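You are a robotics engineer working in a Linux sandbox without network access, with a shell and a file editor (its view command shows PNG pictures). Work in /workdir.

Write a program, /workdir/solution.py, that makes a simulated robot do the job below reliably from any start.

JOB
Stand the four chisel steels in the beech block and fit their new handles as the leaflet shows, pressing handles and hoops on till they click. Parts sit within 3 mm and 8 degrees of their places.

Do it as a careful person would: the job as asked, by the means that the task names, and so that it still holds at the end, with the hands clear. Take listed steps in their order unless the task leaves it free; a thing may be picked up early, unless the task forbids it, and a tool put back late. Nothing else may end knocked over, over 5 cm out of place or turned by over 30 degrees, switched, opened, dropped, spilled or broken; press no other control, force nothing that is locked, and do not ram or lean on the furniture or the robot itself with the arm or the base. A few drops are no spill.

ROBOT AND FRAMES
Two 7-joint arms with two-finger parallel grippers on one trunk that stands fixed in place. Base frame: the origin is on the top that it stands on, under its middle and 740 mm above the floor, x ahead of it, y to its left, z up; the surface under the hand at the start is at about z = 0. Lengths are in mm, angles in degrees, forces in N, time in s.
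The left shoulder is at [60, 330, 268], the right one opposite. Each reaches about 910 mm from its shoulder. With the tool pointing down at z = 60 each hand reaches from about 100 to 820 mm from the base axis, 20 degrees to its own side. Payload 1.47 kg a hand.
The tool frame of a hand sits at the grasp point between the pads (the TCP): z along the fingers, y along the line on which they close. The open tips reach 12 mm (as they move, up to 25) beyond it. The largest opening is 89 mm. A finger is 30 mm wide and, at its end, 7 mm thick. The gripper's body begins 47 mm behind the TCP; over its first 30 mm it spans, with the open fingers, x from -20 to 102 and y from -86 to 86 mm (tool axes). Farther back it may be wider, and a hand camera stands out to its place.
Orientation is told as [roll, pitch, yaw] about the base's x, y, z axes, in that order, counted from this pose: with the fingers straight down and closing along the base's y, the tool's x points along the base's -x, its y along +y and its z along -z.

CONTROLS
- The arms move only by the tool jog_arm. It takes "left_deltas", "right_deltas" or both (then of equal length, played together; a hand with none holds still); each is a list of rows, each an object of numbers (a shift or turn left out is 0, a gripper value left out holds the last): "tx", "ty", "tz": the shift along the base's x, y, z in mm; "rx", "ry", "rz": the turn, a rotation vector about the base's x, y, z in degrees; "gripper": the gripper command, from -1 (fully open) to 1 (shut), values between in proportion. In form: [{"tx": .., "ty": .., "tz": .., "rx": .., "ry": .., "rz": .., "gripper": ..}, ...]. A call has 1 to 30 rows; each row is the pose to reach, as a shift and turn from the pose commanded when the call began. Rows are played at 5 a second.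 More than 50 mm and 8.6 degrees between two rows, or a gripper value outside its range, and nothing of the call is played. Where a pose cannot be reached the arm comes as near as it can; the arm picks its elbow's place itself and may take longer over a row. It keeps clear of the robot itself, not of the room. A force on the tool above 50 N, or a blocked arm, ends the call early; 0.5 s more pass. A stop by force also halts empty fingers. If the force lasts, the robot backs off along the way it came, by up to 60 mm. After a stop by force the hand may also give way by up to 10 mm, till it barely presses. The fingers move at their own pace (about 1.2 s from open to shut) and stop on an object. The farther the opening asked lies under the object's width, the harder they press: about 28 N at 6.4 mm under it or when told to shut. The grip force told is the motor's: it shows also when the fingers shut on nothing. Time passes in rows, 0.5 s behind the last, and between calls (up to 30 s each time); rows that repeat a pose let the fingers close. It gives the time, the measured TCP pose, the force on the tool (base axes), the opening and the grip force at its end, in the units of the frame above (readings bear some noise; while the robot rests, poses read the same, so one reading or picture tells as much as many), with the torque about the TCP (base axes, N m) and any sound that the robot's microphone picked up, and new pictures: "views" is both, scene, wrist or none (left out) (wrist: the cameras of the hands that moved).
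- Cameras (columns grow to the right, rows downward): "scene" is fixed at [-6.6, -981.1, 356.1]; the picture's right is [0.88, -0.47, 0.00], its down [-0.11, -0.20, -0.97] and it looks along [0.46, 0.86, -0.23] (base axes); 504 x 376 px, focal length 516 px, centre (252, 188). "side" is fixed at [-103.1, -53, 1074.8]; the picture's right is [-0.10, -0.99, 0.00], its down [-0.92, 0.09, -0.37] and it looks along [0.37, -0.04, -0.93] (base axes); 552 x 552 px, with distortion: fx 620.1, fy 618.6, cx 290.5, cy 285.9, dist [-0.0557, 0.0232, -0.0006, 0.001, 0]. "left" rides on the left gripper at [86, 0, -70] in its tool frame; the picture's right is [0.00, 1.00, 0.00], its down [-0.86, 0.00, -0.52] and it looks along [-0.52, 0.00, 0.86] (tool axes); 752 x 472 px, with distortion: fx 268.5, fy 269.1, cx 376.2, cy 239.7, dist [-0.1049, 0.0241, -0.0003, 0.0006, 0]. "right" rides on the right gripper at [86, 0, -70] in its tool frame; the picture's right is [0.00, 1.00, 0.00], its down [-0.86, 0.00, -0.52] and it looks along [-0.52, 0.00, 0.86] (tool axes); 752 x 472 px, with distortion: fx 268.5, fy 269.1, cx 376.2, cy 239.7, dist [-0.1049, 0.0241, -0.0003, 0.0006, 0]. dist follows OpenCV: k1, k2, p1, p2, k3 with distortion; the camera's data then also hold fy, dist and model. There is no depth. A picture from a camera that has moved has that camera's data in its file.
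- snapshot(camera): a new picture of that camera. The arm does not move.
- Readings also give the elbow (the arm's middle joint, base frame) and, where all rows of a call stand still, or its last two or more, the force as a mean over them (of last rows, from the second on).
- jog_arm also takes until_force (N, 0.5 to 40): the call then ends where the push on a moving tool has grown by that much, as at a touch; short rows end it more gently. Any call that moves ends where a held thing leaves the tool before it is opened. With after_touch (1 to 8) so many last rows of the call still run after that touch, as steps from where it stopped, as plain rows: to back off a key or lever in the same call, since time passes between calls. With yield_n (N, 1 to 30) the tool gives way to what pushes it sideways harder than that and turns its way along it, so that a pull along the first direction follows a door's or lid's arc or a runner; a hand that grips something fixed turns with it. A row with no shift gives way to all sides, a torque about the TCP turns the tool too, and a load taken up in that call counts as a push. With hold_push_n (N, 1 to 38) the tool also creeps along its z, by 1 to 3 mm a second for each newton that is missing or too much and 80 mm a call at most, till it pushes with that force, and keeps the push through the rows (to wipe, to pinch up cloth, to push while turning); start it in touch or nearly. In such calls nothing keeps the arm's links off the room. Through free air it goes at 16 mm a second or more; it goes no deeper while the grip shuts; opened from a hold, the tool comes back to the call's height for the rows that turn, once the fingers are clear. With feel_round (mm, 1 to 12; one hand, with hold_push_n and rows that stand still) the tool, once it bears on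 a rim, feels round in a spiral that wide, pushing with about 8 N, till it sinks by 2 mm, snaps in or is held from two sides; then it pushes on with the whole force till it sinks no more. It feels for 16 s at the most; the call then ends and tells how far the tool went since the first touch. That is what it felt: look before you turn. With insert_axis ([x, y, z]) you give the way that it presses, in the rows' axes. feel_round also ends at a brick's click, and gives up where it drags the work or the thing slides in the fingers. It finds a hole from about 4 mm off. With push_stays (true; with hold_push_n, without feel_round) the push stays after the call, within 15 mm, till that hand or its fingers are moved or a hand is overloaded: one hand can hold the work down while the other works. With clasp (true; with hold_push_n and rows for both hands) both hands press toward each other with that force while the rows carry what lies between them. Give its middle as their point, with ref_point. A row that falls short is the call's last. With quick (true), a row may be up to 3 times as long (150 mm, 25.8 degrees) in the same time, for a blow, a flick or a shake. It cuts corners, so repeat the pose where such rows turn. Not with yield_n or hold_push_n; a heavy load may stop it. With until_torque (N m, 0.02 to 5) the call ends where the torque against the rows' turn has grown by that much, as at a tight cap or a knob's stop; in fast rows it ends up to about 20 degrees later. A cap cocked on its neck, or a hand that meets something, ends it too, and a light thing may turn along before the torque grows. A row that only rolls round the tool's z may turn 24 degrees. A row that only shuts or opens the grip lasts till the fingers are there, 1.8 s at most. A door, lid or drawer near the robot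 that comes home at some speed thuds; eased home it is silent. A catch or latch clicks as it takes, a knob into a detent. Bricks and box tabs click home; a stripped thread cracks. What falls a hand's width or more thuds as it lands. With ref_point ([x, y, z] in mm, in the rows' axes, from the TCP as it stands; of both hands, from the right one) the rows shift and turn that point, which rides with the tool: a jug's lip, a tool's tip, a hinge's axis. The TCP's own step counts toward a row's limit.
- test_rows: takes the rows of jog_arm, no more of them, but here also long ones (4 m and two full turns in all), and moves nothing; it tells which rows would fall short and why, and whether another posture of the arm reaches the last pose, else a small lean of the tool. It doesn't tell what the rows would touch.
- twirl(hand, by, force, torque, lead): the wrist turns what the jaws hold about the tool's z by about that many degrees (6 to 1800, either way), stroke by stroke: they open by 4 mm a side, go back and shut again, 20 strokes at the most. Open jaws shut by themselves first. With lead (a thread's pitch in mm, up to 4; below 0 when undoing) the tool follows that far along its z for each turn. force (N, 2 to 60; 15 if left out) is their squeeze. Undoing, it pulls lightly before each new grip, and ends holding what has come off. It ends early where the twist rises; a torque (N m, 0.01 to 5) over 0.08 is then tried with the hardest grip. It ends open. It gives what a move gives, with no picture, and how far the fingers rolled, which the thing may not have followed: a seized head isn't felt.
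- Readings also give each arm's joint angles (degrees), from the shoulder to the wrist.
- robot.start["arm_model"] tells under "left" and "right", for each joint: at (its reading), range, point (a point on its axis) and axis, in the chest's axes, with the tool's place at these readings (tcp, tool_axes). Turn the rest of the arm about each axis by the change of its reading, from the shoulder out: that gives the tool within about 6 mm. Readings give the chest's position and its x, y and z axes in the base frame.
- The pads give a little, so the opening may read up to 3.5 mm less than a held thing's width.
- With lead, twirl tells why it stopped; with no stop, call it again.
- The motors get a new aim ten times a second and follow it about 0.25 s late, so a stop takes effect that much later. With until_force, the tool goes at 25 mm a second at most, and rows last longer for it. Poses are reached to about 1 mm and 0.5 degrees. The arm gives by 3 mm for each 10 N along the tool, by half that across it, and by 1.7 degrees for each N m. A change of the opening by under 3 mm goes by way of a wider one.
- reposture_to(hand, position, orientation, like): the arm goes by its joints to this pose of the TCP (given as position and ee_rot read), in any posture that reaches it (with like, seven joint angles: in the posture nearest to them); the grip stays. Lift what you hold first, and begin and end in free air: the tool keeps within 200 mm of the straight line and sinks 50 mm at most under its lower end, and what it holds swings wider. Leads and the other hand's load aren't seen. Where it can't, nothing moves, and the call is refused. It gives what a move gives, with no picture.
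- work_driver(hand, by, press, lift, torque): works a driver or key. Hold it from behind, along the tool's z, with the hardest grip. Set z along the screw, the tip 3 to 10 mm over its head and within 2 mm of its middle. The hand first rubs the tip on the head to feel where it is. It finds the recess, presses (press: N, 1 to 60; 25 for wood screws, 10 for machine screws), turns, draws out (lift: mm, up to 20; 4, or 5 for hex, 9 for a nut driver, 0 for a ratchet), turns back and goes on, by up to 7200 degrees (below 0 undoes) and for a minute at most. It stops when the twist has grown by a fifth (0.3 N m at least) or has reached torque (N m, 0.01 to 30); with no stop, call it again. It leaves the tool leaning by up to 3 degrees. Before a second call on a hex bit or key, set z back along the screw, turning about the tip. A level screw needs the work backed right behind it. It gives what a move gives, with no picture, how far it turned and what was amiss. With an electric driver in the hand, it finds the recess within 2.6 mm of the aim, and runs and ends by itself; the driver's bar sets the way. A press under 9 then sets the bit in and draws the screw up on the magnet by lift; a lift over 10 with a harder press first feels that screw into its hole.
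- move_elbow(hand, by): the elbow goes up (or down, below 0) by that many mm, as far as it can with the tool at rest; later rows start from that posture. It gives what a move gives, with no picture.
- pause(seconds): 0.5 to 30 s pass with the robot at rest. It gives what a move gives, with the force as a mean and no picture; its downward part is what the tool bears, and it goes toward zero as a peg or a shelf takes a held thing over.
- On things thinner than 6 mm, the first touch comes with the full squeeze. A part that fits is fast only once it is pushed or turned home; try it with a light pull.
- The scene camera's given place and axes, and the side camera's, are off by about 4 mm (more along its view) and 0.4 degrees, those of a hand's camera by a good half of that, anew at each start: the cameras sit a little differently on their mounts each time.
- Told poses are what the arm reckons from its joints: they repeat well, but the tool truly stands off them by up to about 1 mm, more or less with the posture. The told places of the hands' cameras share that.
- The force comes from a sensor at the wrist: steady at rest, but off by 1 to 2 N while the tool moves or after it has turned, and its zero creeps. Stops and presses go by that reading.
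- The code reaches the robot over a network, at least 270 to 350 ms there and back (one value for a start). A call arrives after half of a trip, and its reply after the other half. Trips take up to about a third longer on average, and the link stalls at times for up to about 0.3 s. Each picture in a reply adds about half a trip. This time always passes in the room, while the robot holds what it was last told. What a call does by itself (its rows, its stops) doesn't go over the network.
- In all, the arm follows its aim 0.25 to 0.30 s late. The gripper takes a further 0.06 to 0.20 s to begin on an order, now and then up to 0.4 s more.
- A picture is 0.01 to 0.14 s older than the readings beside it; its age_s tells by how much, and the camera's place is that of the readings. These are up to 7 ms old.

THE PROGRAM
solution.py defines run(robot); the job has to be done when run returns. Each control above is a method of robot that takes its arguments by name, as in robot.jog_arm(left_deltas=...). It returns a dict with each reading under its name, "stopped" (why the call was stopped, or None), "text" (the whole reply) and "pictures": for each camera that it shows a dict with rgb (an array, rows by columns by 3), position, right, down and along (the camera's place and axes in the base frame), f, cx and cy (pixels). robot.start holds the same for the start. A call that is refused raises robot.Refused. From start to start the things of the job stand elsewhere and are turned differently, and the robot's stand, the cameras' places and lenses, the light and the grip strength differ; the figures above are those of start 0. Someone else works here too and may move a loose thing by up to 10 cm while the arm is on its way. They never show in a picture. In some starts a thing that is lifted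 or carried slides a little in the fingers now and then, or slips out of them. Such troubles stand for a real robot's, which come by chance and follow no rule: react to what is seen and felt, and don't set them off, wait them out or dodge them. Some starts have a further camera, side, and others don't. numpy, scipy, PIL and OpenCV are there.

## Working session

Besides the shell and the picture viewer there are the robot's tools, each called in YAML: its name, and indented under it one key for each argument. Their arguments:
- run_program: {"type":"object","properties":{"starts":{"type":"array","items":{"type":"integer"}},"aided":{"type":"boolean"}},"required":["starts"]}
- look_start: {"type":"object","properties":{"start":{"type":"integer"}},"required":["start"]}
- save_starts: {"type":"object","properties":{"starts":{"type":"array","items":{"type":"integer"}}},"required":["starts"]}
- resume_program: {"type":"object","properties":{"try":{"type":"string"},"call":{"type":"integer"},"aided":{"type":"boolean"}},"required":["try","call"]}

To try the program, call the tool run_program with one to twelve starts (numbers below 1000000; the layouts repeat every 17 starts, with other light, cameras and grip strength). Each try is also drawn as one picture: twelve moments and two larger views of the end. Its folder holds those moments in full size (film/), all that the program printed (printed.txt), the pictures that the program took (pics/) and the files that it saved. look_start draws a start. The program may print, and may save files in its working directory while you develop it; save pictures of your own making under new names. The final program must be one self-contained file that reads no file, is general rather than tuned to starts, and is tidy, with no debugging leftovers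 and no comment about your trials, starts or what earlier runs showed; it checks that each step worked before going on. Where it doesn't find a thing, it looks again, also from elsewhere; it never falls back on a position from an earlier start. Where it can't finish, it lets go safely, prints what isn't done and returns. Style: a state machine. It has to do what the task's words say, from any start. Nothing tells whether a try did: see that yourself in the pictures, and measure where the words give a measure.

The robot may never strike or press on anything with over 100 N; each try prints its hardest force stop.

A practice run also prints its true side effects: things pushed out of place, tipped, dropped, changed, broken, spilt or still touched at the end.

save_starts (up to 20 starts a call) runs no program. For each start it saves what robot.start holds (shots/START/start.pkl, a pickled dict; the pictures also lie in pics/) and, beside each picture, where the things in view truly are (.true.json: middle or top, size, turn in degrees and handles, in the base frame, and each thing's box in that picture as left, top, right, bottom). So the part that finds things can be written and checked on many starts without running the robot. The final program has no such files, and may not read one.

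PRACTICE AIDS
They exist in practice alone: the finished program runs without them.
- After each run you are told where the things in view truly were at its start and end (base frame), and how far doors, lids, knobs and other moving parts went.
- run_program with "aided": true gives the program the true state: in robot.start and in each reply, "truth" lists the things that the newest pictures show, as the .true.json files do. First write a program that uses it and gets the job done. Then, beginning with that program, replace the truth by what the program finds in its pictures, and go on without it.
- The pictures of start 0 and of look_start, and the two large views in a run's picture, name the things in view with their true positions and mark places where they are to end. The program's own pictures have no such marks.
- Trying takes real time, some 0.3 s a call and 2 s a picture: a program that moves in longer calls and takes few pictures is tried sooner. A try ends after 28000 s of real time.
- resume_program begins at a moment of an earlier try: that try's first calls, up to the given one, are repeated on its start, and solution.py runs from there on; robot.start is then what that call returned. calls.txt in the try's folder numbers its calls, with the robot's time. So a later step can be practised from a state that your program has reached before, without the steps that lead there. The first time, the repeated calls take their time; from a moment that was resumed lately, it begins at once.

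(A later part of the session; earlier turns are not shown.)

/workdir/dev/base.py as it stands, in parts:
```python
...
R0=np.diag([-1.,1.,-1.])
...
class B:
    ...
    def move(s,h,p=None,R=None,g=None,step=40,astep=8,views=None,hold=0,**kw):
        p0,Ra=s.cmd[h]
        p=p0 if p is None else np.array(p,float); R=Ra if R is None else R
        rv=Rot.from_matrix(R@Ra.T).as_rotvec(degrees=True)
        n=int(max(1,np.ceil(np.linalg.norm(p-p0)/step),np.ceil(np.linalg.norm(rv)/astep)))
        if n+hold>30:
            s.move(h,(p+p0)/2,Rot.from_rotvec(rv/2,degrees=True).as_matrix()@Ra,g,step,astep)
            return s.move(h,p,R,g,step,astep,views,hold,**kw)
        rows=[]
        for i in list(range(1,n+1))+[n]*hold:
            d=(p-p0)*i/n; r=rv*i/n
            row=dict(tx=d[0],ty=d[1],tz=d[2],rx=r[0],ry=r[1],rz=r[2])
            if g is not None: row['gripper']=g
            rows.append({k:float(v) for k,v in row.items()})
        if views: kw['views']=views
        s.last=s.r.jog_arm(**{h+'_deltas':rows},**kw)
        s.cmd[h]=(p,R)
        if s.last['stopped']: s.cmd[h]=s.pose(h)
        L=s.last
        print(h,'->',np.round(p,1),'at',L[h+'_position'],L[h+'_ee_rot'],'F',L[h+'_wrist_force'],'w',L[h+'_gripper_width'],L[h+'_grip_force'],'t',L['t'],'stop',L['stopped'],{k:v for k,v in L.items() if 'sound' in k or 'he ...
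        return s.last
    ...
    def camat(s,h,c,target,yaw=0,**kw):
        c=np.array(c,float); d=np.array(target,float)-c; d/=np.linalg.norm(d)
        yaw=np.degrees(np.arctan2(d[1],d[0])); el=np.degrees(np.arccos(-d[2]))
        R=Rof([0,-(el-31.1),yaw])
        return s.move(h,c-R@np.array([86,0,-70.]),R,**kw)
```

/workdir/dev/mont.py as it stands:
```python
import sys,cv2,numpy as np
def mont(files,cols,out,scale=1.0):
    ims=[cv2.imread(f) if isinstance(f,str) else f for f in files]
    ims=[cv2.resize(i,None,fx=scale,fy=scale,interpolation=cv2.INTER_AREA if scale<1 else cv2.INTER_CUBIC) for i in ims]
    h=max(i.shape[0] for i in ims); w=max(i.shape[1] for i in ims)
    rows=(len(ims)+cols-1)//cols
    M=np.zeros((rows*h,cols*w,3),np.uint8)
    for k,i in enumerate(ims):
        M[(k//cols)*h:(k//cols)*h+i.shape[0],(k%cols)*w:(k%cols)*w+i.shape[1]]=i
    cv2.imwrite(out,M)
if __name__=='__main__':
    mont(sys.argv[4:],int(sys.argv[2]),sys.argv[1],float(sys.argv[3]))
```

View /workdir/runs/004_start2/film.png

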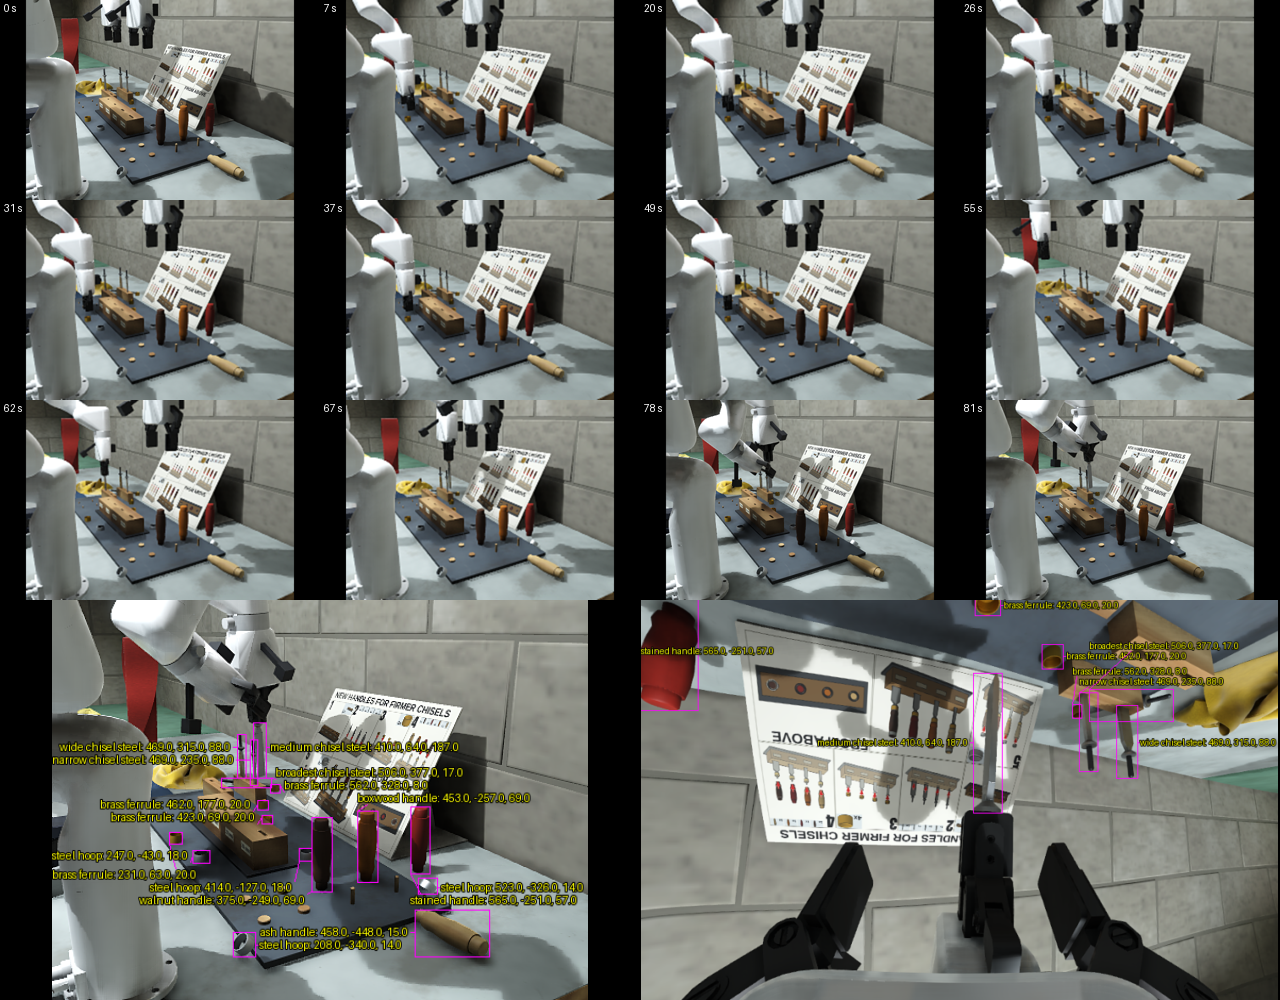

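```bash
cd /workdir; P=runs/004_start2/pics; python3 dev/mont.py /tmp/a.png 2 1.2 $P/{037_left,038_left,041_left,044_right,046_right,049_right}.png
```

```text
(no output)
```

View /tmp/a.png

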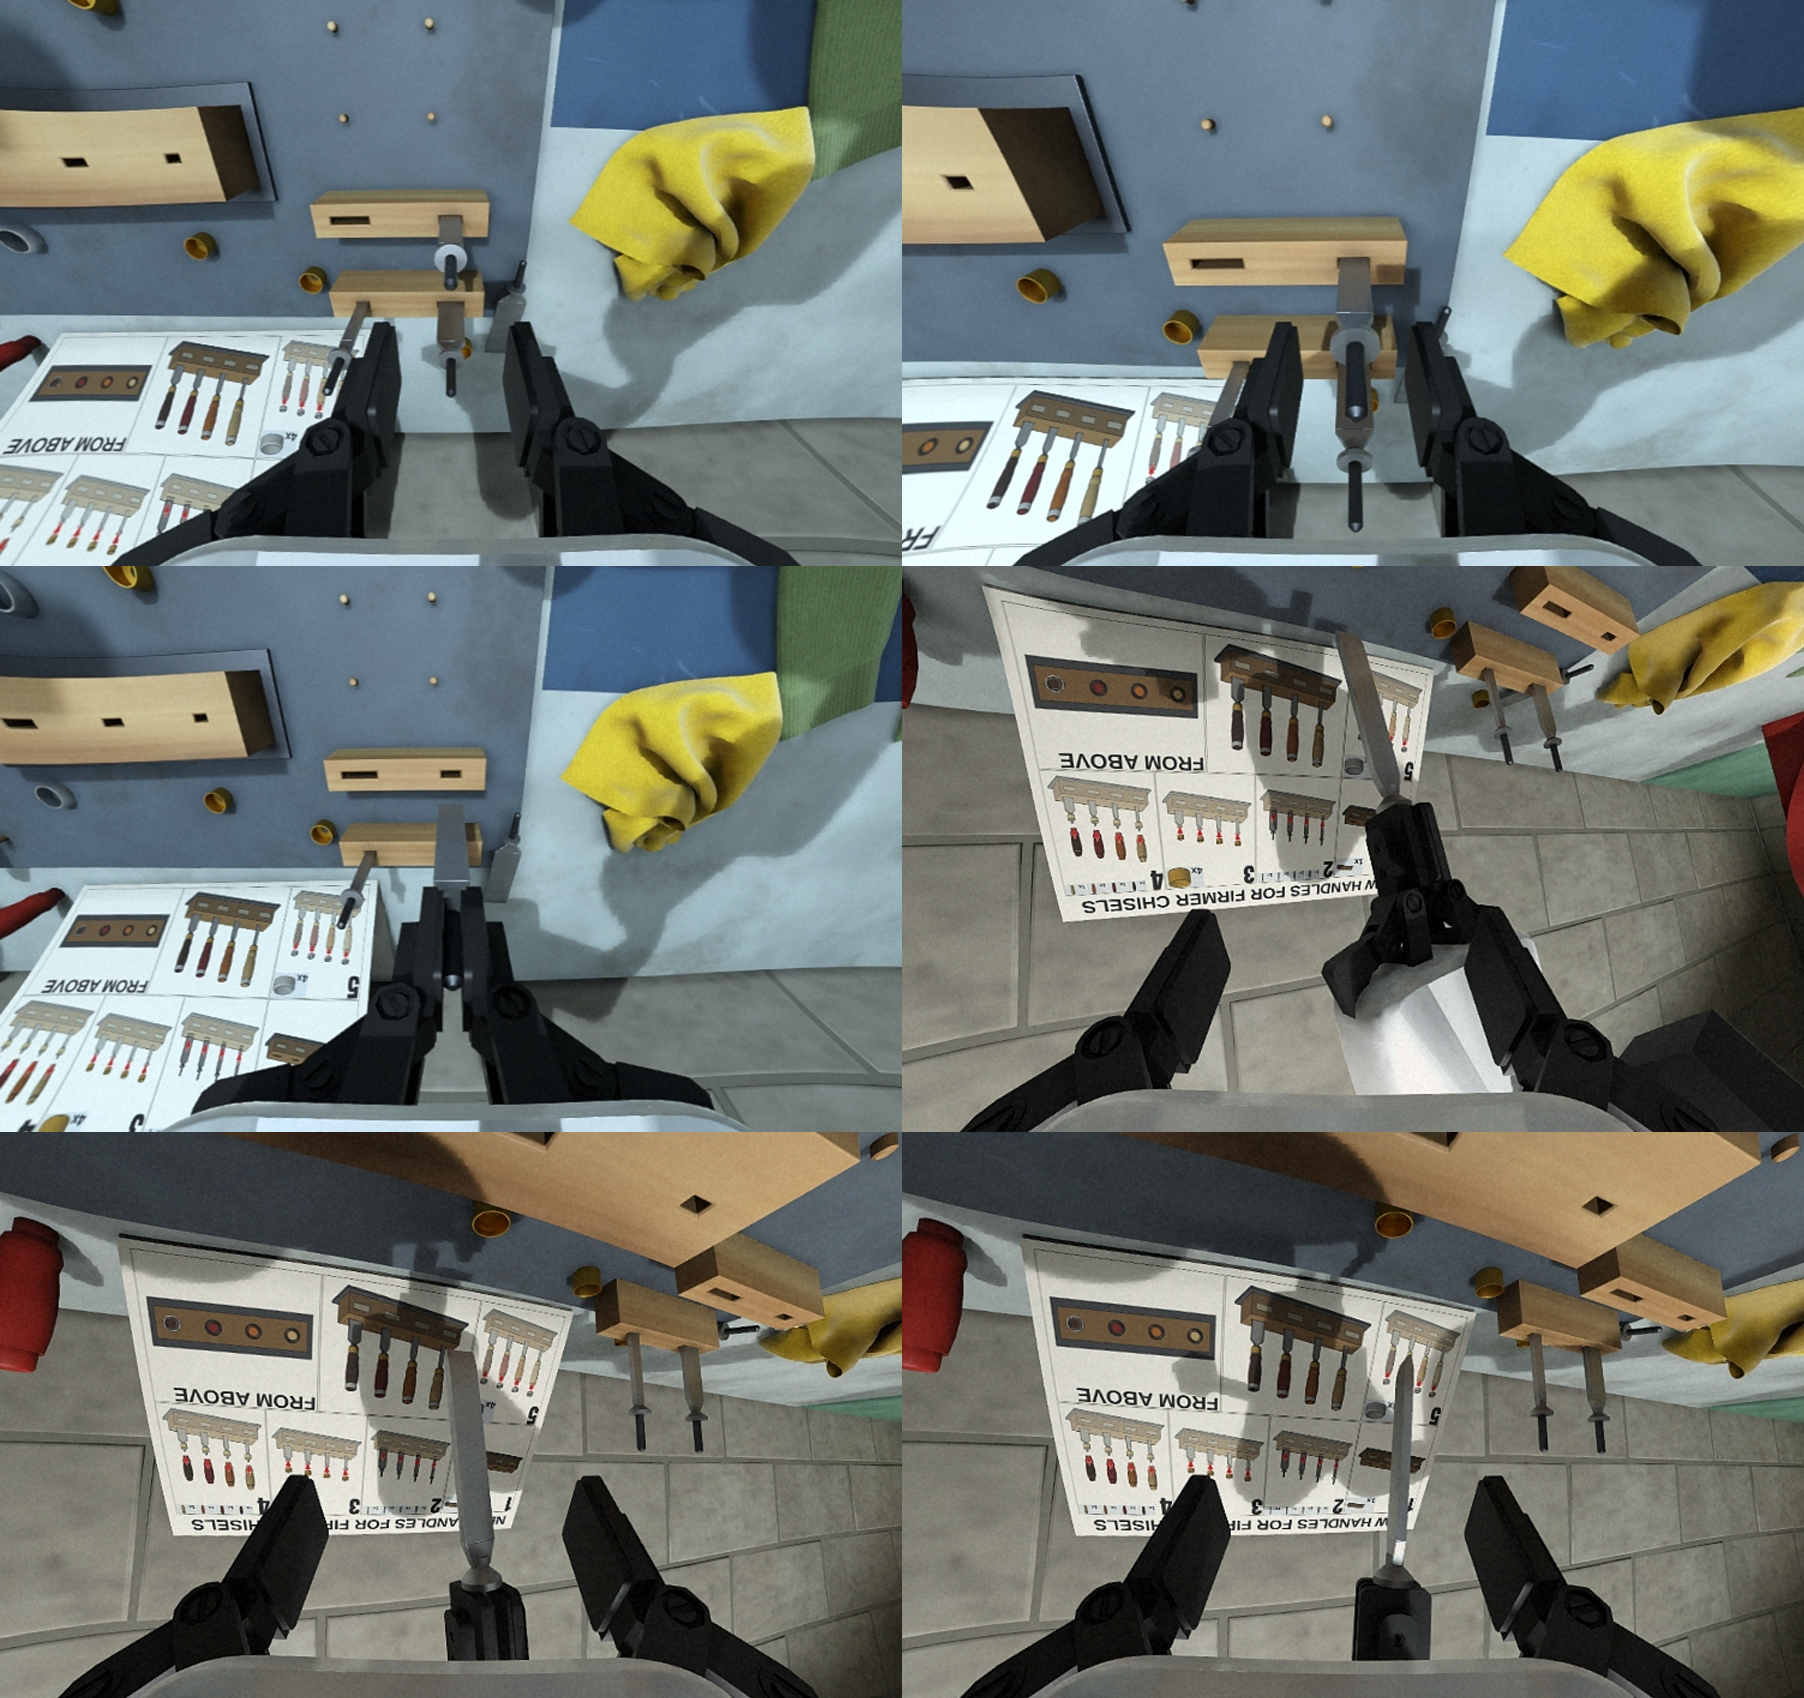

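```bash
cd /workdir; python3 - <<'E'
s=open('dev/base.py').read()
s=s.replace("""'stop',L['stopped'],{k:v for k,v in L.items() if 'sound' in k or 'heard' in k})""","""'T',L[h+'_wrist_torque'],'stop',(L['stopped'] or '')[:90],{k:v for k,v in L.items() if not k.startswith(('left_','right_','chest','left joints','right joints')) and k not in('t','text','stopped','pictures','truth')})""")
s+='''
    def truth(s,name,near=None):
        T=[t for t in s.last.get('truth',[]) if name in t['name']]
        if near is not None: T.sort(key=lambda t:np.linalg.norm(np.array(t['centre'][:2])-near[:2])); T=T[:1]
        for t in T: print('   TRUTH',t['name'],t['centre'],t['yaw'],t['tilt'],t['foot_top_z'])
def G(w): return 1-2*w/89.
'''
open('dev/base.py','w').write(s)
E
cat dev/base.py > solution.py; cat >> solution.py <<'E'
def run(robot):
    b=B(robot); L='left'
    b.move('right',[300,-400,330])
    S=np.array([335,117.])
    def P(z,d=(0,0)): return [S[0]+d[0],S[1]+d[1],z]
    b.move(L,[469.5,235,230],g=G(35))
    b.move(L,[469.5,235,157])
    b.move(L,g=1,hold=0)
    b.move(L,[469.5,235,230])
    b.move(L,P(230))
    b.move(L,P(213),views='wrist',hold=2); b.truth('narrow')
    b.move(L,P(150),step=5,until_force=5); b.truth('narrow')
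    b.move(L,g=G(35),views='wrist'); b.truth('narrow')
    b.move(L,P(260))
    print('FERRULE')
    b.move(L,[235,259,200],g=G(45))
    b.move(L,[235,259,100],views='wrist')
    b.move(L,[235,259,40],views='wrist')
    b.move(L,g=1)
    b.move(L,[235,259,230],views='wrist')
    b.move(L,P(230))
    b.move(L,P(208),hold=2,views='wrist'); b.truth('ferr',S)
    b.move(L,P(150),step=5,until_force=5); b.truth('ferr',S)
    b.move(L,g=G(45),views='wrist'); b.truth('ferr',S)
    b.move(L,P(260))
    b.camat(L,[185,117,170],[335,117,140],views='wrist')
    b.move(L,P(260),R0)
    print('HANDLE')
    b.move(L,[232,-49,260],g=G(60))
    b.move(L,[232,-49,170],views='wrist')
    b.move(L,[232,-49,105],views='wrist')
    b.move(L,g=1)
    b.move(L,[232,-49,300],views='wrist')
    b.move(L,P(300))
    b.move(L,P(272),hold=2,views='wrist'); b.truth('stained')
    b.move(L,P(220),step=5,until_force=5); b.truth('stained')
    for f in (8,8,8,8):
        b.move(L,P(215),step=3,until_force=f); b.truth('stained')
    b.move(L,g=G(60),views='wrist'); b.truth('stained')
    b.move(L,P(330),views='wrist')
    b.move(L,[339,-198,330],g=G(50))
    print('HOOP')
    b.move(L,[339,-198,100],views='wrist')
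    b.move(L,[339,-198,39],views='wrist')
    b.move(L,g=1)
    b.move(L,[339,-198,310],views='wrist')
    b.move(L,P(310))
    b.move(L,P(292),hold=2,views='wrist'); b.truth('hoop',S)
    b.move(L,P(250),step=5,until_force=5); b.truth('hoop',S)
    for f in (8,8,8):
        b.move(L,P(250),step=3,until_force=f); b.truth('hoop',S)
    b.move(L,g=G(60),views='wrist'); b.truth('hoop',S)
    b.move(L,P(330),views='wrist')
    b.move(L,[250,117,330])
    b.camat(L,[185,117,250],[335,117,210],views='wrist')
    b.camat(L,[185,117,160],[335,117,140],views='wrist')
E
```

```text
(no output)
```

run_program:
  starts: [4]
  aided: true

```text
start 4: the program ran to its end; ended at 104 s after 52 calls; force stops 1, the hardest at 50 N; side effects: none; picture: runs/006_start4/film.png
truly, at the start (base frame, mm): narrow chisel steel middle [469.0, 235.0, 88.0], turned -90.0 degrees; brass ferrule middle [388.0, 358.0, 20.0], turned 153.0 degrees; medium chisel steel middle [389.0, 315.0, 88.0], turned -90.0 degrees; brass ferrule middle [466.0, 17.0, 20.0], turned -176.0 degrees; wide chisel steel middle [469.0, 315.0, 88.0], turned -90.0 degrees; brass ferrule middle [340.0, 263.0, 20.0], turned -130.0 degrees; broadest chisel steel middle [423.0, 187.0, 19.0], turned 170.0 degrees; brass ferrule middle [235.0, 259.0, 20.0], turned 131.0 degrees; ash handle middle [220.0, -319.0, 69.0], turned -129.0 degrees; steel hoop middle [339.0, -198.0, 18.0], turned -80.0 degrees; boxwood handle middle [247.0, -133.0, 69.0], turned 15.0 degrees; steel hoop middle [437.0, -376.0, 18.0], turned -7.0 degrees; stained handle middle [232.0, -49.0, 69.0], turned -98.0 degrees; steel hoop middle [445.0, -251.0, 18.0], turned -56.0 degrees; walnut handle middle [462.0,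 -74.0, 69.0], turned 121.0 degrees; steel hoop middle [252.0, -397.0, 14.0], turned 73.0 degrees
truly, at the end (base frame, mm): narrow chisel steel middle [336.0, 117.0, 100.0], turned -90.0 degrees; brass ferrule middle [388.0, 358.0, 20.0], turned 153.0 degrees; medium chisel steel middle [389.0, 315.0, 88.0], turned -90.0 degrees; brass ferrule middle [466.0, 17.0, 20.0], turned -176.0 degrees; wide chisel steel middle [469.0, 315.0, 88.0], turned -90.0 degrees; brass ferrule middle [340.0, 263.0, 20.0], turned -130.0 degrees; broadest chisel steel middle [423.0, 187.0, 19.0], turned 170.0 degrees; brass ferrule middle [336.0, 117.0, 148.0], turned 132.0 degrees; ash handle middle [220.0, -319.0, 69.0], turned -129.0 degrees; steel hoop middle [337.0, 117.0, 252.0], turned -79.0 degrees; boxwood handle middle [247.0, -133.0, 69.0], turned 15.0 degrees; steel hoop middle [437.0, -376.0, 18.0], turned -7.0 degrees; stained handle middle [336.0, 117.0, 199.0], turned -95.0 degrees; steel hoop middle [445.0, -251.0, 18.0], turned -56.0 degrees; walnut handle middle [462.0, -74.0, 69.0], turned 121.0 degrees; steel hoop middle [252.0, -397.0, 14.0], turned 73.0 degrees
steel hoop [336.0, 117.0, 263.0] -79.0 12 [253.0, 272.0]
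left -> [335. 117. 250.] at [335.4, 116.9, 277.3] [0.4, 0.3, 0.2] F [0.7, -0.1, -0.3] w 27.2 28.4 t 91.5 T [0.02, 0.05, 0.0] stop stopped in row 6 (left hand): the force on the tool changed by as much as was asked; the c {'stops so far': '1, the hardest at 50 N', 'stopped in row 6 (left hand)': "the force on the tool changed by as much as was asked; the commanded pose now lies on the row's line, as far along as the tool got"}
   TRUTH steel hoop [336.0, 117.0, 254.0] -79.0 12 [245.0, 264.0]
left -> [335. 117. 250.] at [336.1, 116.1, 275.8] [0.4, 0.2, 0.2] F [0.1, 0.0, 0.1] w 27.2 27.8 t 93.2 T [0.01, -0.02, 0.0] stop stopped in row 4 (left hand): the force on the tool changed by as much as was asked; the c {'stops so far': '1, the hardest at 50 N', 'stopped in row 4 (left hand)': "the force on the tool changed by as much as was asked; the commanded pose now lies on the row's line, as far along as the tool got"}
   TRUTH steel hoop [336.0, 117.0, 253.0] -79.0 12 [243.0, 262.0]
left -> [335. 117. 250.] at [336.2, 116.9, 274.7] [0.4, 0.2, 0.2] F [0.2, 0.3, -0.7] w 27.2 27.9 t 94.9 T [-0.04, -0.03, 0.0] stop stopped in row 4 (left hand): the force on the tool changed by as much as was asked; the c {'stops so far': '1, the hardest at 50 N', 'stopped in row 4 (left hand)': "the force on the tool changed by as much as was asked; the commanded pose now lies on the row's line, as far along as the tool got"}
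   TRUTH steel hoop [336.0, 117.0, 252.0] -79.0 11 [243.0, 261.0]
left -> [336.2 116.9 274.7] at [334.9, 117.3, 274.6] [0.4, 0.2, 0.2] F [-0.3, 0.4, -0.2] w 60.0 0.0 t 96.8 T [-0.06, -0.04, 0.0] stop  {'stops so far': '1, the hardest at 50 N'}
   TRUTH steel hoop [337.0, 117.0, 252.0] -79.0 9 [243.0, 260.0]
left -> [335. 117. 330.] at [333.6, 116.9, 330.6] [0.3, 0.1, 0.2] F [0.0, -0.1, -0.4] w 60.4 0.1 t 98.2 T [0.01, 0.0, 0.0] stop  {'stops so far': '1, the hardest at 50 N'}
left -> [250. 117. 330.] at [249.0, 118.0, 330.5] [0.4, 0.1, 0.2] F [-0.3, 0.2, -0.3] w 60.4 0.0 t 99.9 T [-0.02, -0.03, 0.0] stop  {'stops so far': '1, the hardest at 50 N'}
left -> [295.5 117.  259.3] at [294.3, 117.7, 260.2] [-0.1, -43.8, 0.2] F [-0.4, 1.3, -0.8] w 60.4 0.0 t 102.1 T [-0.18, -0.1, -0.11] stop  {'stops so far': '1, the hardest at 50 N'}
left -> [293.4 117.  183.4] at [292.6, 117.2, 183.8] [-0.2, -51.0, 0.1] F [-0.5, 2.0, -1.5] w 60.0 0.1 t 103.6 T [-0.24, -0.2, -0.2] stop  {'stops so far': '1, the hardest at 50 N'}
```

```bash
cd /workdir; R=$(ls -d runs/* | tail -1); cut -c1-260 $R/printed.txt
```

```text
right -> [ 300. -400.  330.] at [300.4, -399.6, 330.7] [0.0, 0.0, 0.1] F [0.5, -0.1, -0.3] w 88.8 0.1 t 3.0 T [0.01, 0.08, 0.0] stop  {}
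left -> [469.5 235.  230. ] at [469.7, 234.8, 230.0] [0.0, 0.1, 0.0] F [0.1, 0.4, -0.1] w 34.8 0.1 t 5.2 T [-0.05, 0.0, 0.0] stop  {}
left -> [469.5 235.  157. ] at [469.8, 234.5, 157.9] [0.1, -0.1, 0.0] F [0.1, 0.1, 0.2] w 34.8 0.1 t 6.5 T [-0.02, 0.01, 0.0] stop  {}
left -> [469.5 235.  157. ] at [469.5, 234.6, 157.5] [0.1, -0.1, 0.0] F [-0.1, 0.0, 0.1] w 6.8 27.5 t 8.5 T [0.02, -0.01, 0.0] stop  {}
left -> [469.5 235.  230. ] at [469.3, 235.0, 230.2] [0.1, -0.2, 0.0] F [0.3, 0.3, -0.2] w 6.8 28.1 t 9.8 T [-0.04, 0.04, 0.0] stop  {}
left -> [335. 117. 230.] at [334.4, 116.7, 230.0] [0.0, -0.1, 0.0] F [0.0, 0.1, -0.6] w 6.8 27.5 t 11.8 T [-0.01, 0.0, 0.0] stop  {}
left -> [335. 117. 213.] at [334.8, 116.6, 213.0] [0.0, -0.1, 0.0] F [0.3, 0.1, -0.7] w 6.8 27.8 t 13.3 T [-0.02, 0.04, 0.0] stop  {}
   TRUTH narrow chisel steel [334.0, 117.0, 144.0] -90.0 1 [71.0, 216.0]
left -> [335. 117. 150.] at [335.0, 116.3, 169.4] [0.1, -0.1, 0.0] F [0.5, 0.4, 0.7] w 6.8 27.7 t 16.6 T [0.01, 0.02, 0.0] stop stopped in row 11 (left hand): the force on the tool changed by as much as was asked; the  {'stopped in row 11 (left hand)': "the fo
   TRUTH narrow chisel steel [334.0, 117.0, 100.0] -90.0 1 [28.0, 172.0]
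left -> [335.  116.3 169.4] at [335.0, 116.3, 169.4] [0.1, -0.1, 0.0] F [0.3, 0.2, 0.0] w 34.8 0.2 t 18.1 T [-0.03, 0.04, 0.0] stop  {}
   TRUTH narrow chisel steel [334.0, 117.0, 100.0] -90.0 1 [28.0, 172.0]
left -> [335. 117. 260.] at [334.8, 117.2, 259.7] [0.0, -0.2, 0.0] F [0.0, -0.1, -0.4] w 34.8 0.0 t 19.8 T [0.02, 0.0, 0.0] stop  {}
FERRULE
left -> [235. 259. 200.] at [235.3, 259.7, 200.2] [-0.1, -0.3, 0.0] F [0.2, 0.3, 0.1] w 44.8 0.0 t 21.7 T [-0.05, 0.03, 0.0] stop  {}
left -> [235. 259. 100.] at [234.4, 259.2, 100.2] [0.1, 0.0, 0.0] F [0.1, -0.1, 0.0] w 44.8 0.0 t 23.2 T [0.02, 0.0, 0.0] stop  {}
left -> [235. 259.  40.] at [234.7, 259.1, 39.8] [0.1, 0.1, 0.0] F [0.2, 0.2, -0.1] w 44.8 0.0 t 25.4 T [-0.02, 0.03, 0.01] stop  {}
left -> [235. 259.  40.] at [235.0, 259.0, 40.1] [0.1, -0.1, 0.0] F [0.2, 0.2, 0.1] w 22.8 27.7 t 27.3 T [-0.03, 0.04, -0.01] stop  {}
left -> [235. 259. 230.] at [234.2, 259.7, 230.0] [0.1, -0.1, 0.0] F [0.6, 0.3, -0.2] w 22.8 27.9 t 29.2 T [-0.04, 0.09, -0.01] stop  {}
left -> [335. 117. 230.] at [335.1, 117.4, 229.7] [0.1, -0.1, 0.0] F [0.4, 0.1, 0.1] w 22.8 27.9 t 31.3 T [-0.02, 0.06, 0.01] stop  {}
left -> [335. 117. 208.] at [335.1, 117.5, 208.3] [0.1, -0.1, 0.0] F [-0.2, 0.2, -0.3] w 22.8 28.0 t 32.9 T [-0.02, -0.02, 0.0] stop  {}
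   TRUTH brass ferrule [335.0, 118.0, 188.0] 131.0 0 [180.0, 196.0]
left -> [335. 117. 150.] at [335.1, 116.7, 168.2] [0.0, -0.2, 0.0] F [0.1, 0.1, 1.2] w 22.8 27.6 t 36.1 T [-0.01, -0.02, 0.01] stop stopped in row 11 (left hand): the force on the tool changed by as much as was asked; the  {'stopped in row 11 (left hand)': "th
   TRUTH brass ferrule [335.0, 117.0, 148.0] 131.0 1 [140.0, 156.0]
left -> [335.1 116.7 168.2] at [335.0, 117.0, 168.1] [0.0, -0.1, 0.0] F [0.1, 0.1, 0.1] w 44.8 0.1 t 37.6 T [-0.02, 0.01, 0.0] stop  {}
   TRUTH brass ferrule [336.0, 117.0, 148.0] 131.0 1 [140.0, 156.0]
left -> [335. 117. 260.] at [334.6, 117.6, 260.1] [-0.1, -0.2, 0.0] F [-0.1, 0.2, 0.2] w 44.8 0.2 t 39.3 T [-0.03, -0.01, -0.01] stop  {}
left -> [294.7 117.  186.3] at [294.8, 118.3, 185.9] [0.1, -47.4, -0.1] F [-0.6, 1.1, -0.9] w 44.8 0.1 t 41.5 T [-0.17, -0.15, -0.1] stop  {}
left -> [335. 117. 260.] at [335.1, 117.6, 259.7] [-0.1, 0.3, 0.1] F [0.1, 0.2, 0.4] w 44.8 0.1 t 43.8 T [-0.04, 0.01, 0.0] stop  {}
HANDLE
left -> [232. -49. 260.] at [232.8, -47.8, 260.3] [0.0, 0.2, 0.2] F [0.1, -0.1, 0.1] w 60.0 0.0 t 46.6 T [0.02, 0.02, -0.01] stop  {}
left -> [232. -49. 170.] at [231.5, -48.1, 170.1] [0.0, 0.2, 0.2] F [0.5, 0.3, -0.1] w 60.0 0.0 t 48.9 T [-0.04, 0.06, 0.01] stop  {}
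left -> [232. -49. 105.] at [232.1, -48.7, 105.3] [0.1, 0.2, 0.2] F [0.0, 0.2, 0.3] w 60.0 0.0 t 50.4 T [-0.03, -0.01, 0.0] stop  {}
left -> [232. -49. 105.] at [232.0, -48.6, 105.4] [0.0, 0.2, 0.2] F [0.3, 0.2, 0.5] w 30.8 27.4 t 52.6 T [-0.03, 0.04, 0.01] stop  {}
left -> [232. -49. 300.] at [231.6, -48.0, 300.4] [0.0, 0.2, 0.2] F [0.0, -0.1, -0.2] w 30.8 27.7 t 54.5 T [0.0, -0.01, -0.01] stop  {}
left -> [335. 117. 300.] at [334.6, 117.9, 300.2] [0.0, 0.2, 0.1] F [-0.2, -0.1, -0.1] w 30.8 28.1 t 56.6 T [0.02, -0.03, -0.01] stop  {}
left -> [335. 117. 272.] at [334.8, 117.5, 272.5] [0.0, 0.2, 0.2] F [0.0, 0.0, -0.4] w 30.8 27.7 t 58.2 T [0.01, -0.01, 0.0] stop  {}
   TRUTH stained handle [335.0, 117.0, 237.0] -99.0 0 [179.0, 294.0]
left -> [335. 117. 220.] at [335.2, 117.0, 235.1] [0.0, 0.2, 0.2] F [0.1, 0.0, 1.0] w 30.8 27.8 t 61.3 T [0.01, -0.01, 0.01] stop stopped in row 10 (left hand): the force on the tool changed by as much as was asked; the  {'stopped in row 10 (left hand)': "the 
   TRUTH stained handle [335.0, 117.0, 199.0] -99.0 1 [142.0, 257.0]
left -> [335. 117. 215.] at [335.5, 117.5, 235.0] [-0.1, -0.1, 0.2] F [-0.1, 0.1, 0.6] w 30.8 27.7 t 62.8 T [-0.03, -0.05, -0.01] stop stopped in row 3 (left hand): the force on the tool changed by as much as was asked; the c {'stopped in row 3 (left hand)': "
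   TRUTH stained handle [336.0, 118.0, 199.0] -99.0 1 [142.0, 257.0]
left -> [335. 117. 215.] at [335.0, 117.2, 235.1] [-0.1, -0.1, 0.2] F [0.1, -0.1, 0.7] w 30.8 28.4 t 64.2 T [0.0, -0.01, 0.0] stop stopped in row 3 (left hand): the force on the tool changed by as much as was asked; the c {'stopped in row 3 (left hand)': "the 
   TRUTH stained handle [335.0, 117.0, 199.0] -99.0 1 [142.0, 257.0]
left -> [335. 117. 215.] at [334.9, 116.9, 235.1] [-0.1, -0.1, 0.2] F [0.1, -0.3, 1.0] w 30.8 28.5 t 65.8 T [0.05, 0.0, 0.01] stop stopped in row 4 (left hand): the force on the tool changed by as much as was asked; the c {'stopped in row 4 (left hand)': "the 
   TRUTH stained handle [335.0, 117.0, 199.0] -99.0 1 [142.0, 257.0]
left -> [335. 117. 215.] at [334.8, 116.7, 235.1] [-0.1, -0.1, 0.2] F [0.2, 0.2, 0.6] w 30.8 28.5 t 67.4 T [-0.02, 0.0, 0.01] stop stopped in row 4 (left hand): the force on the tool changed by as much as was asked; the c {'stopped in row 4 (left hand)': "the 
   TRUTH stained handle [335.0, 117.0, 199.0] -99.0 1 [142.0, 257.0]
left -> [334.8 116.7 235.1] at [334.8, 116.7, 235.1] [-0.1, -0.1, 0.2] F [0.1, -0.1, -0.3] w 59.6 0.2 t 69.0 T [0.02, 0.01, 0.0] stop  {}
   TRUTH stained handle [333.0, 117.0, 199.0] -99.0 1 [142.0, 257.0]
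left -> [335. 117. 330.] at [334.0, 117.1, 329.8] [-0.1, -0.1, 0.2] F [-0.4, 0.3, -0.2] w 59.6 0.1 t 70.9 T [-0.04, -0.05, 0.0] stop  {}
left -> [ 339. -198.  330.] at [339.4, -197.9, 329.3] [0.2, 0.2, 0.1] F [-0.4, -0.2, 0.0] w 49.6 0.0 t 73.6 T [0.02, -0.08, -0.01] stop  {}
HOOP
left -> [ 339. -198.  100.] at [339.3, -197.2, 99.9] [0.1, 0.3, 0.2] F [-0.2, 0.6, -0.1] w 49.6 0.1 t 75.8 T [-0.09, -0.04, -0.01] stop  {}
left -> [ 339. -198.   39.] at [338.3, -197.7, 41.6] [0.4, 0.3, 0.1] F [-0.4, -1.6, 0.2] w 49.2 0.1 t 77.5 T [0.09, -0.05, 0.0] stop stopped in row 2 (left hand): the force on the tool passed its limit at 50 N (the readings {'stops so far': '1, the hardest at 
left -> [ 338.3 -197.7   41.6] at [338.8, -197.3, 42.0] [0.3, 0.2, 0.2] F [-0.4, -0.2, 0.0] w 27.2 28.2 t 79.5 T [-0.02, -0.07, 0.0] stop  {'stops so far': '1, the hardest at 50 N'}
left -> [ 339. -198.  310.] at [338.8, -197.5, 310.3] [0.5, 0.3, 0.2] F [-0.8, -0.3, -0.6] w 27.2 27.8 t 81.9 T [0.03, -0.11, -0.01] stop  {'stops so far': '1, the hardest at 50 N'}
left -> [335. 117. 310.] at [335.1, 116.8, 310.7] [0.4, 0.3, 0.2] F [-0.7, 0.0, -0.4] w 27.2 27.8 t 85.4 T [0.0, -0.1, -0.01] stop  {'stops so far': '1, the hardest at 50 N'}
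left -> [335. 117. 292.] at [335.4, 117.2, 292.0] [0.4, 0.3, 0.2] F [-0.2, 0.3, -0.7] w 27.2 28.0 t 87.7 T [-0.04, -0.03, 0.0] stop  {'stops so far': '1, the hardest at 50 N'}
   TRUTH steel hoop [336.0, 117.0, 268.0] -80.0 0 [262.0, 275.0]
left -> [335. 117. 250.] at [336.2, 117.2, 285.8] [0.4, 0.3, 0.2] F [0.2, -0.2, -0.1] w 27.2 27.6 t 89.5 T [0.03, 0.02, 0.0] stop stopped in row 4 (left hand): the force on the tool changed by as much as was asked; the c {'stops so far': '1, the hardest at 50 
   TRUTH steel hoop [336.0, 117.0, 263.0] -79.0 12 [253.0, 272.0]
left -> [335. 117. 250.] at [335.4, 116.9, 277.3] [0.4, 0.3, 0.2] F [0.7, -0.1, -0.3] w 27.2 28.4 t 91.5 T [0.02, 0.05, 0.0] stop stopped in row 6 (left hand): the force on the tool changed by as much as was asked; the c {'stops so far': '1, the hardest at 50 
   TRUTH steel hoop [336.0, 117.0, 254.0] -79.0 12 [245.0, 264.0]
left -> [335. 117. 250.] at [336.1, 116.1, 275.8] [0.4, 0.2, 0.2] F [0.1, 0.0, 0.1] w 27.2 27.8 t 93.2 T [0.01, -0.02, 0.0] stop stopped in row 4 (left hand): the force on the tool changed by as much as was asked; the c {'stops so far': '1, the hardest at 50 N
   TRUTH steel hoop [336.0, 117.0, 253.0] -79.0 12 [243.0, 262.0]
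left -> [335. 117. 250.] at [336.2, 116.9, 274.7] [0.4, 0.2, 0.2] F [0.2, 0.3, -0.7] w 27.2 27.9 t 94.9 T [-0.04, -0.03, 0.0] stop stopped in row 4 (left hand): the force on the tool changed by as much as was asked; the c {'stops so far': '1, the hardest at 50
   TRUTH steel hoop [336.0, 117.0, 252.0] -79.0 11 [243.0, 261.0]
left -> [336.2 116.9 274.7] at [334.9, 117.3, 274.6] [0.4, 0.2, 0.2] F [-0.3, 0.4, -0.2] w 60.0 0.0 t 96.8 T [-0.06, -0.04, 0.0] stop  {'stops so far': '1, the hardest at 50 N'}
   TRUTH steel hoop [337.0, 117.0, 252.0] -79.0 9 [243.0, 260.0]
left -> [335. 117. 330.] at [333.6, 116.9, 330.6] [0.3, 0.1, 0.2] F [0.0, -0.1, -0.4] w 60.4 0.1 t 98.2 T [0.01, 0.0, 0.0] stop  {'stops so far': '1, the hardest at 50 N'}
left -> [250. 117. 330.] at [249.0, 118.0, 330.5] [0.4, 0.1, 0.2] F [-0.3, 0.2, -0.3] w 60.4 0.0 t 99.9 T [-0.02, -0.03, 0.0] stop  {'stops so far': '1, the hardest at 50 N'}
left -> [295.5 117.  259.3] at [294.3, 117.7, 260.2] [-0.1, -43.8, 0.2] F [-0.4, 1.3, -0.8] w 60.4 0.0 t 102.1 T [-0.18, -0.1, -0.11] stop  {'stops so far': '1, the hardest at 50 N'}
left -> [293.4 117.  183.4] at [292.6, 117.2, 183.8] [-0.2, -51.0, 0.1] F [-0.5, 2.0, -1.5] w 60.0 0.1 t 103.6 T [-0.24, -0.2, -0.2] stop  {'stops so far': '1, the hardest at 50 N'}
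```

```bash
cd /workdir; P=runs/006_start4/pics; ls $P | grep png | tr '\n' ' '; F=($(ls $P/*_left.png)); python3 dev/mont.py /tmp/a.png 2 1.1 ${F[1]} ${F[4]} ${F[6]} ${F[8]} ${F[10]} ${F[12]};  python3 dev/mont.py /tmp/b.png 2 1.1 ${F[14]} ${F[16]} ${F[17]} ${F[19]} ${F[20]} ${F[21]}
```

```text
000_left.png 000_right.png 000_scene.png 000_side.png 009_left.png 011_left.png 015_left.png 017_left.png 019_left.png 022_left.png 025_left.png 027_left.png 032_left.png 033_left.png 036_left.png 038_left.png 046_left.png 047_left.png 050_left.png 051_left.png 054_left.png 057_left.png 063_left.png 065_left.png 067_left.png 069_left.png 
```

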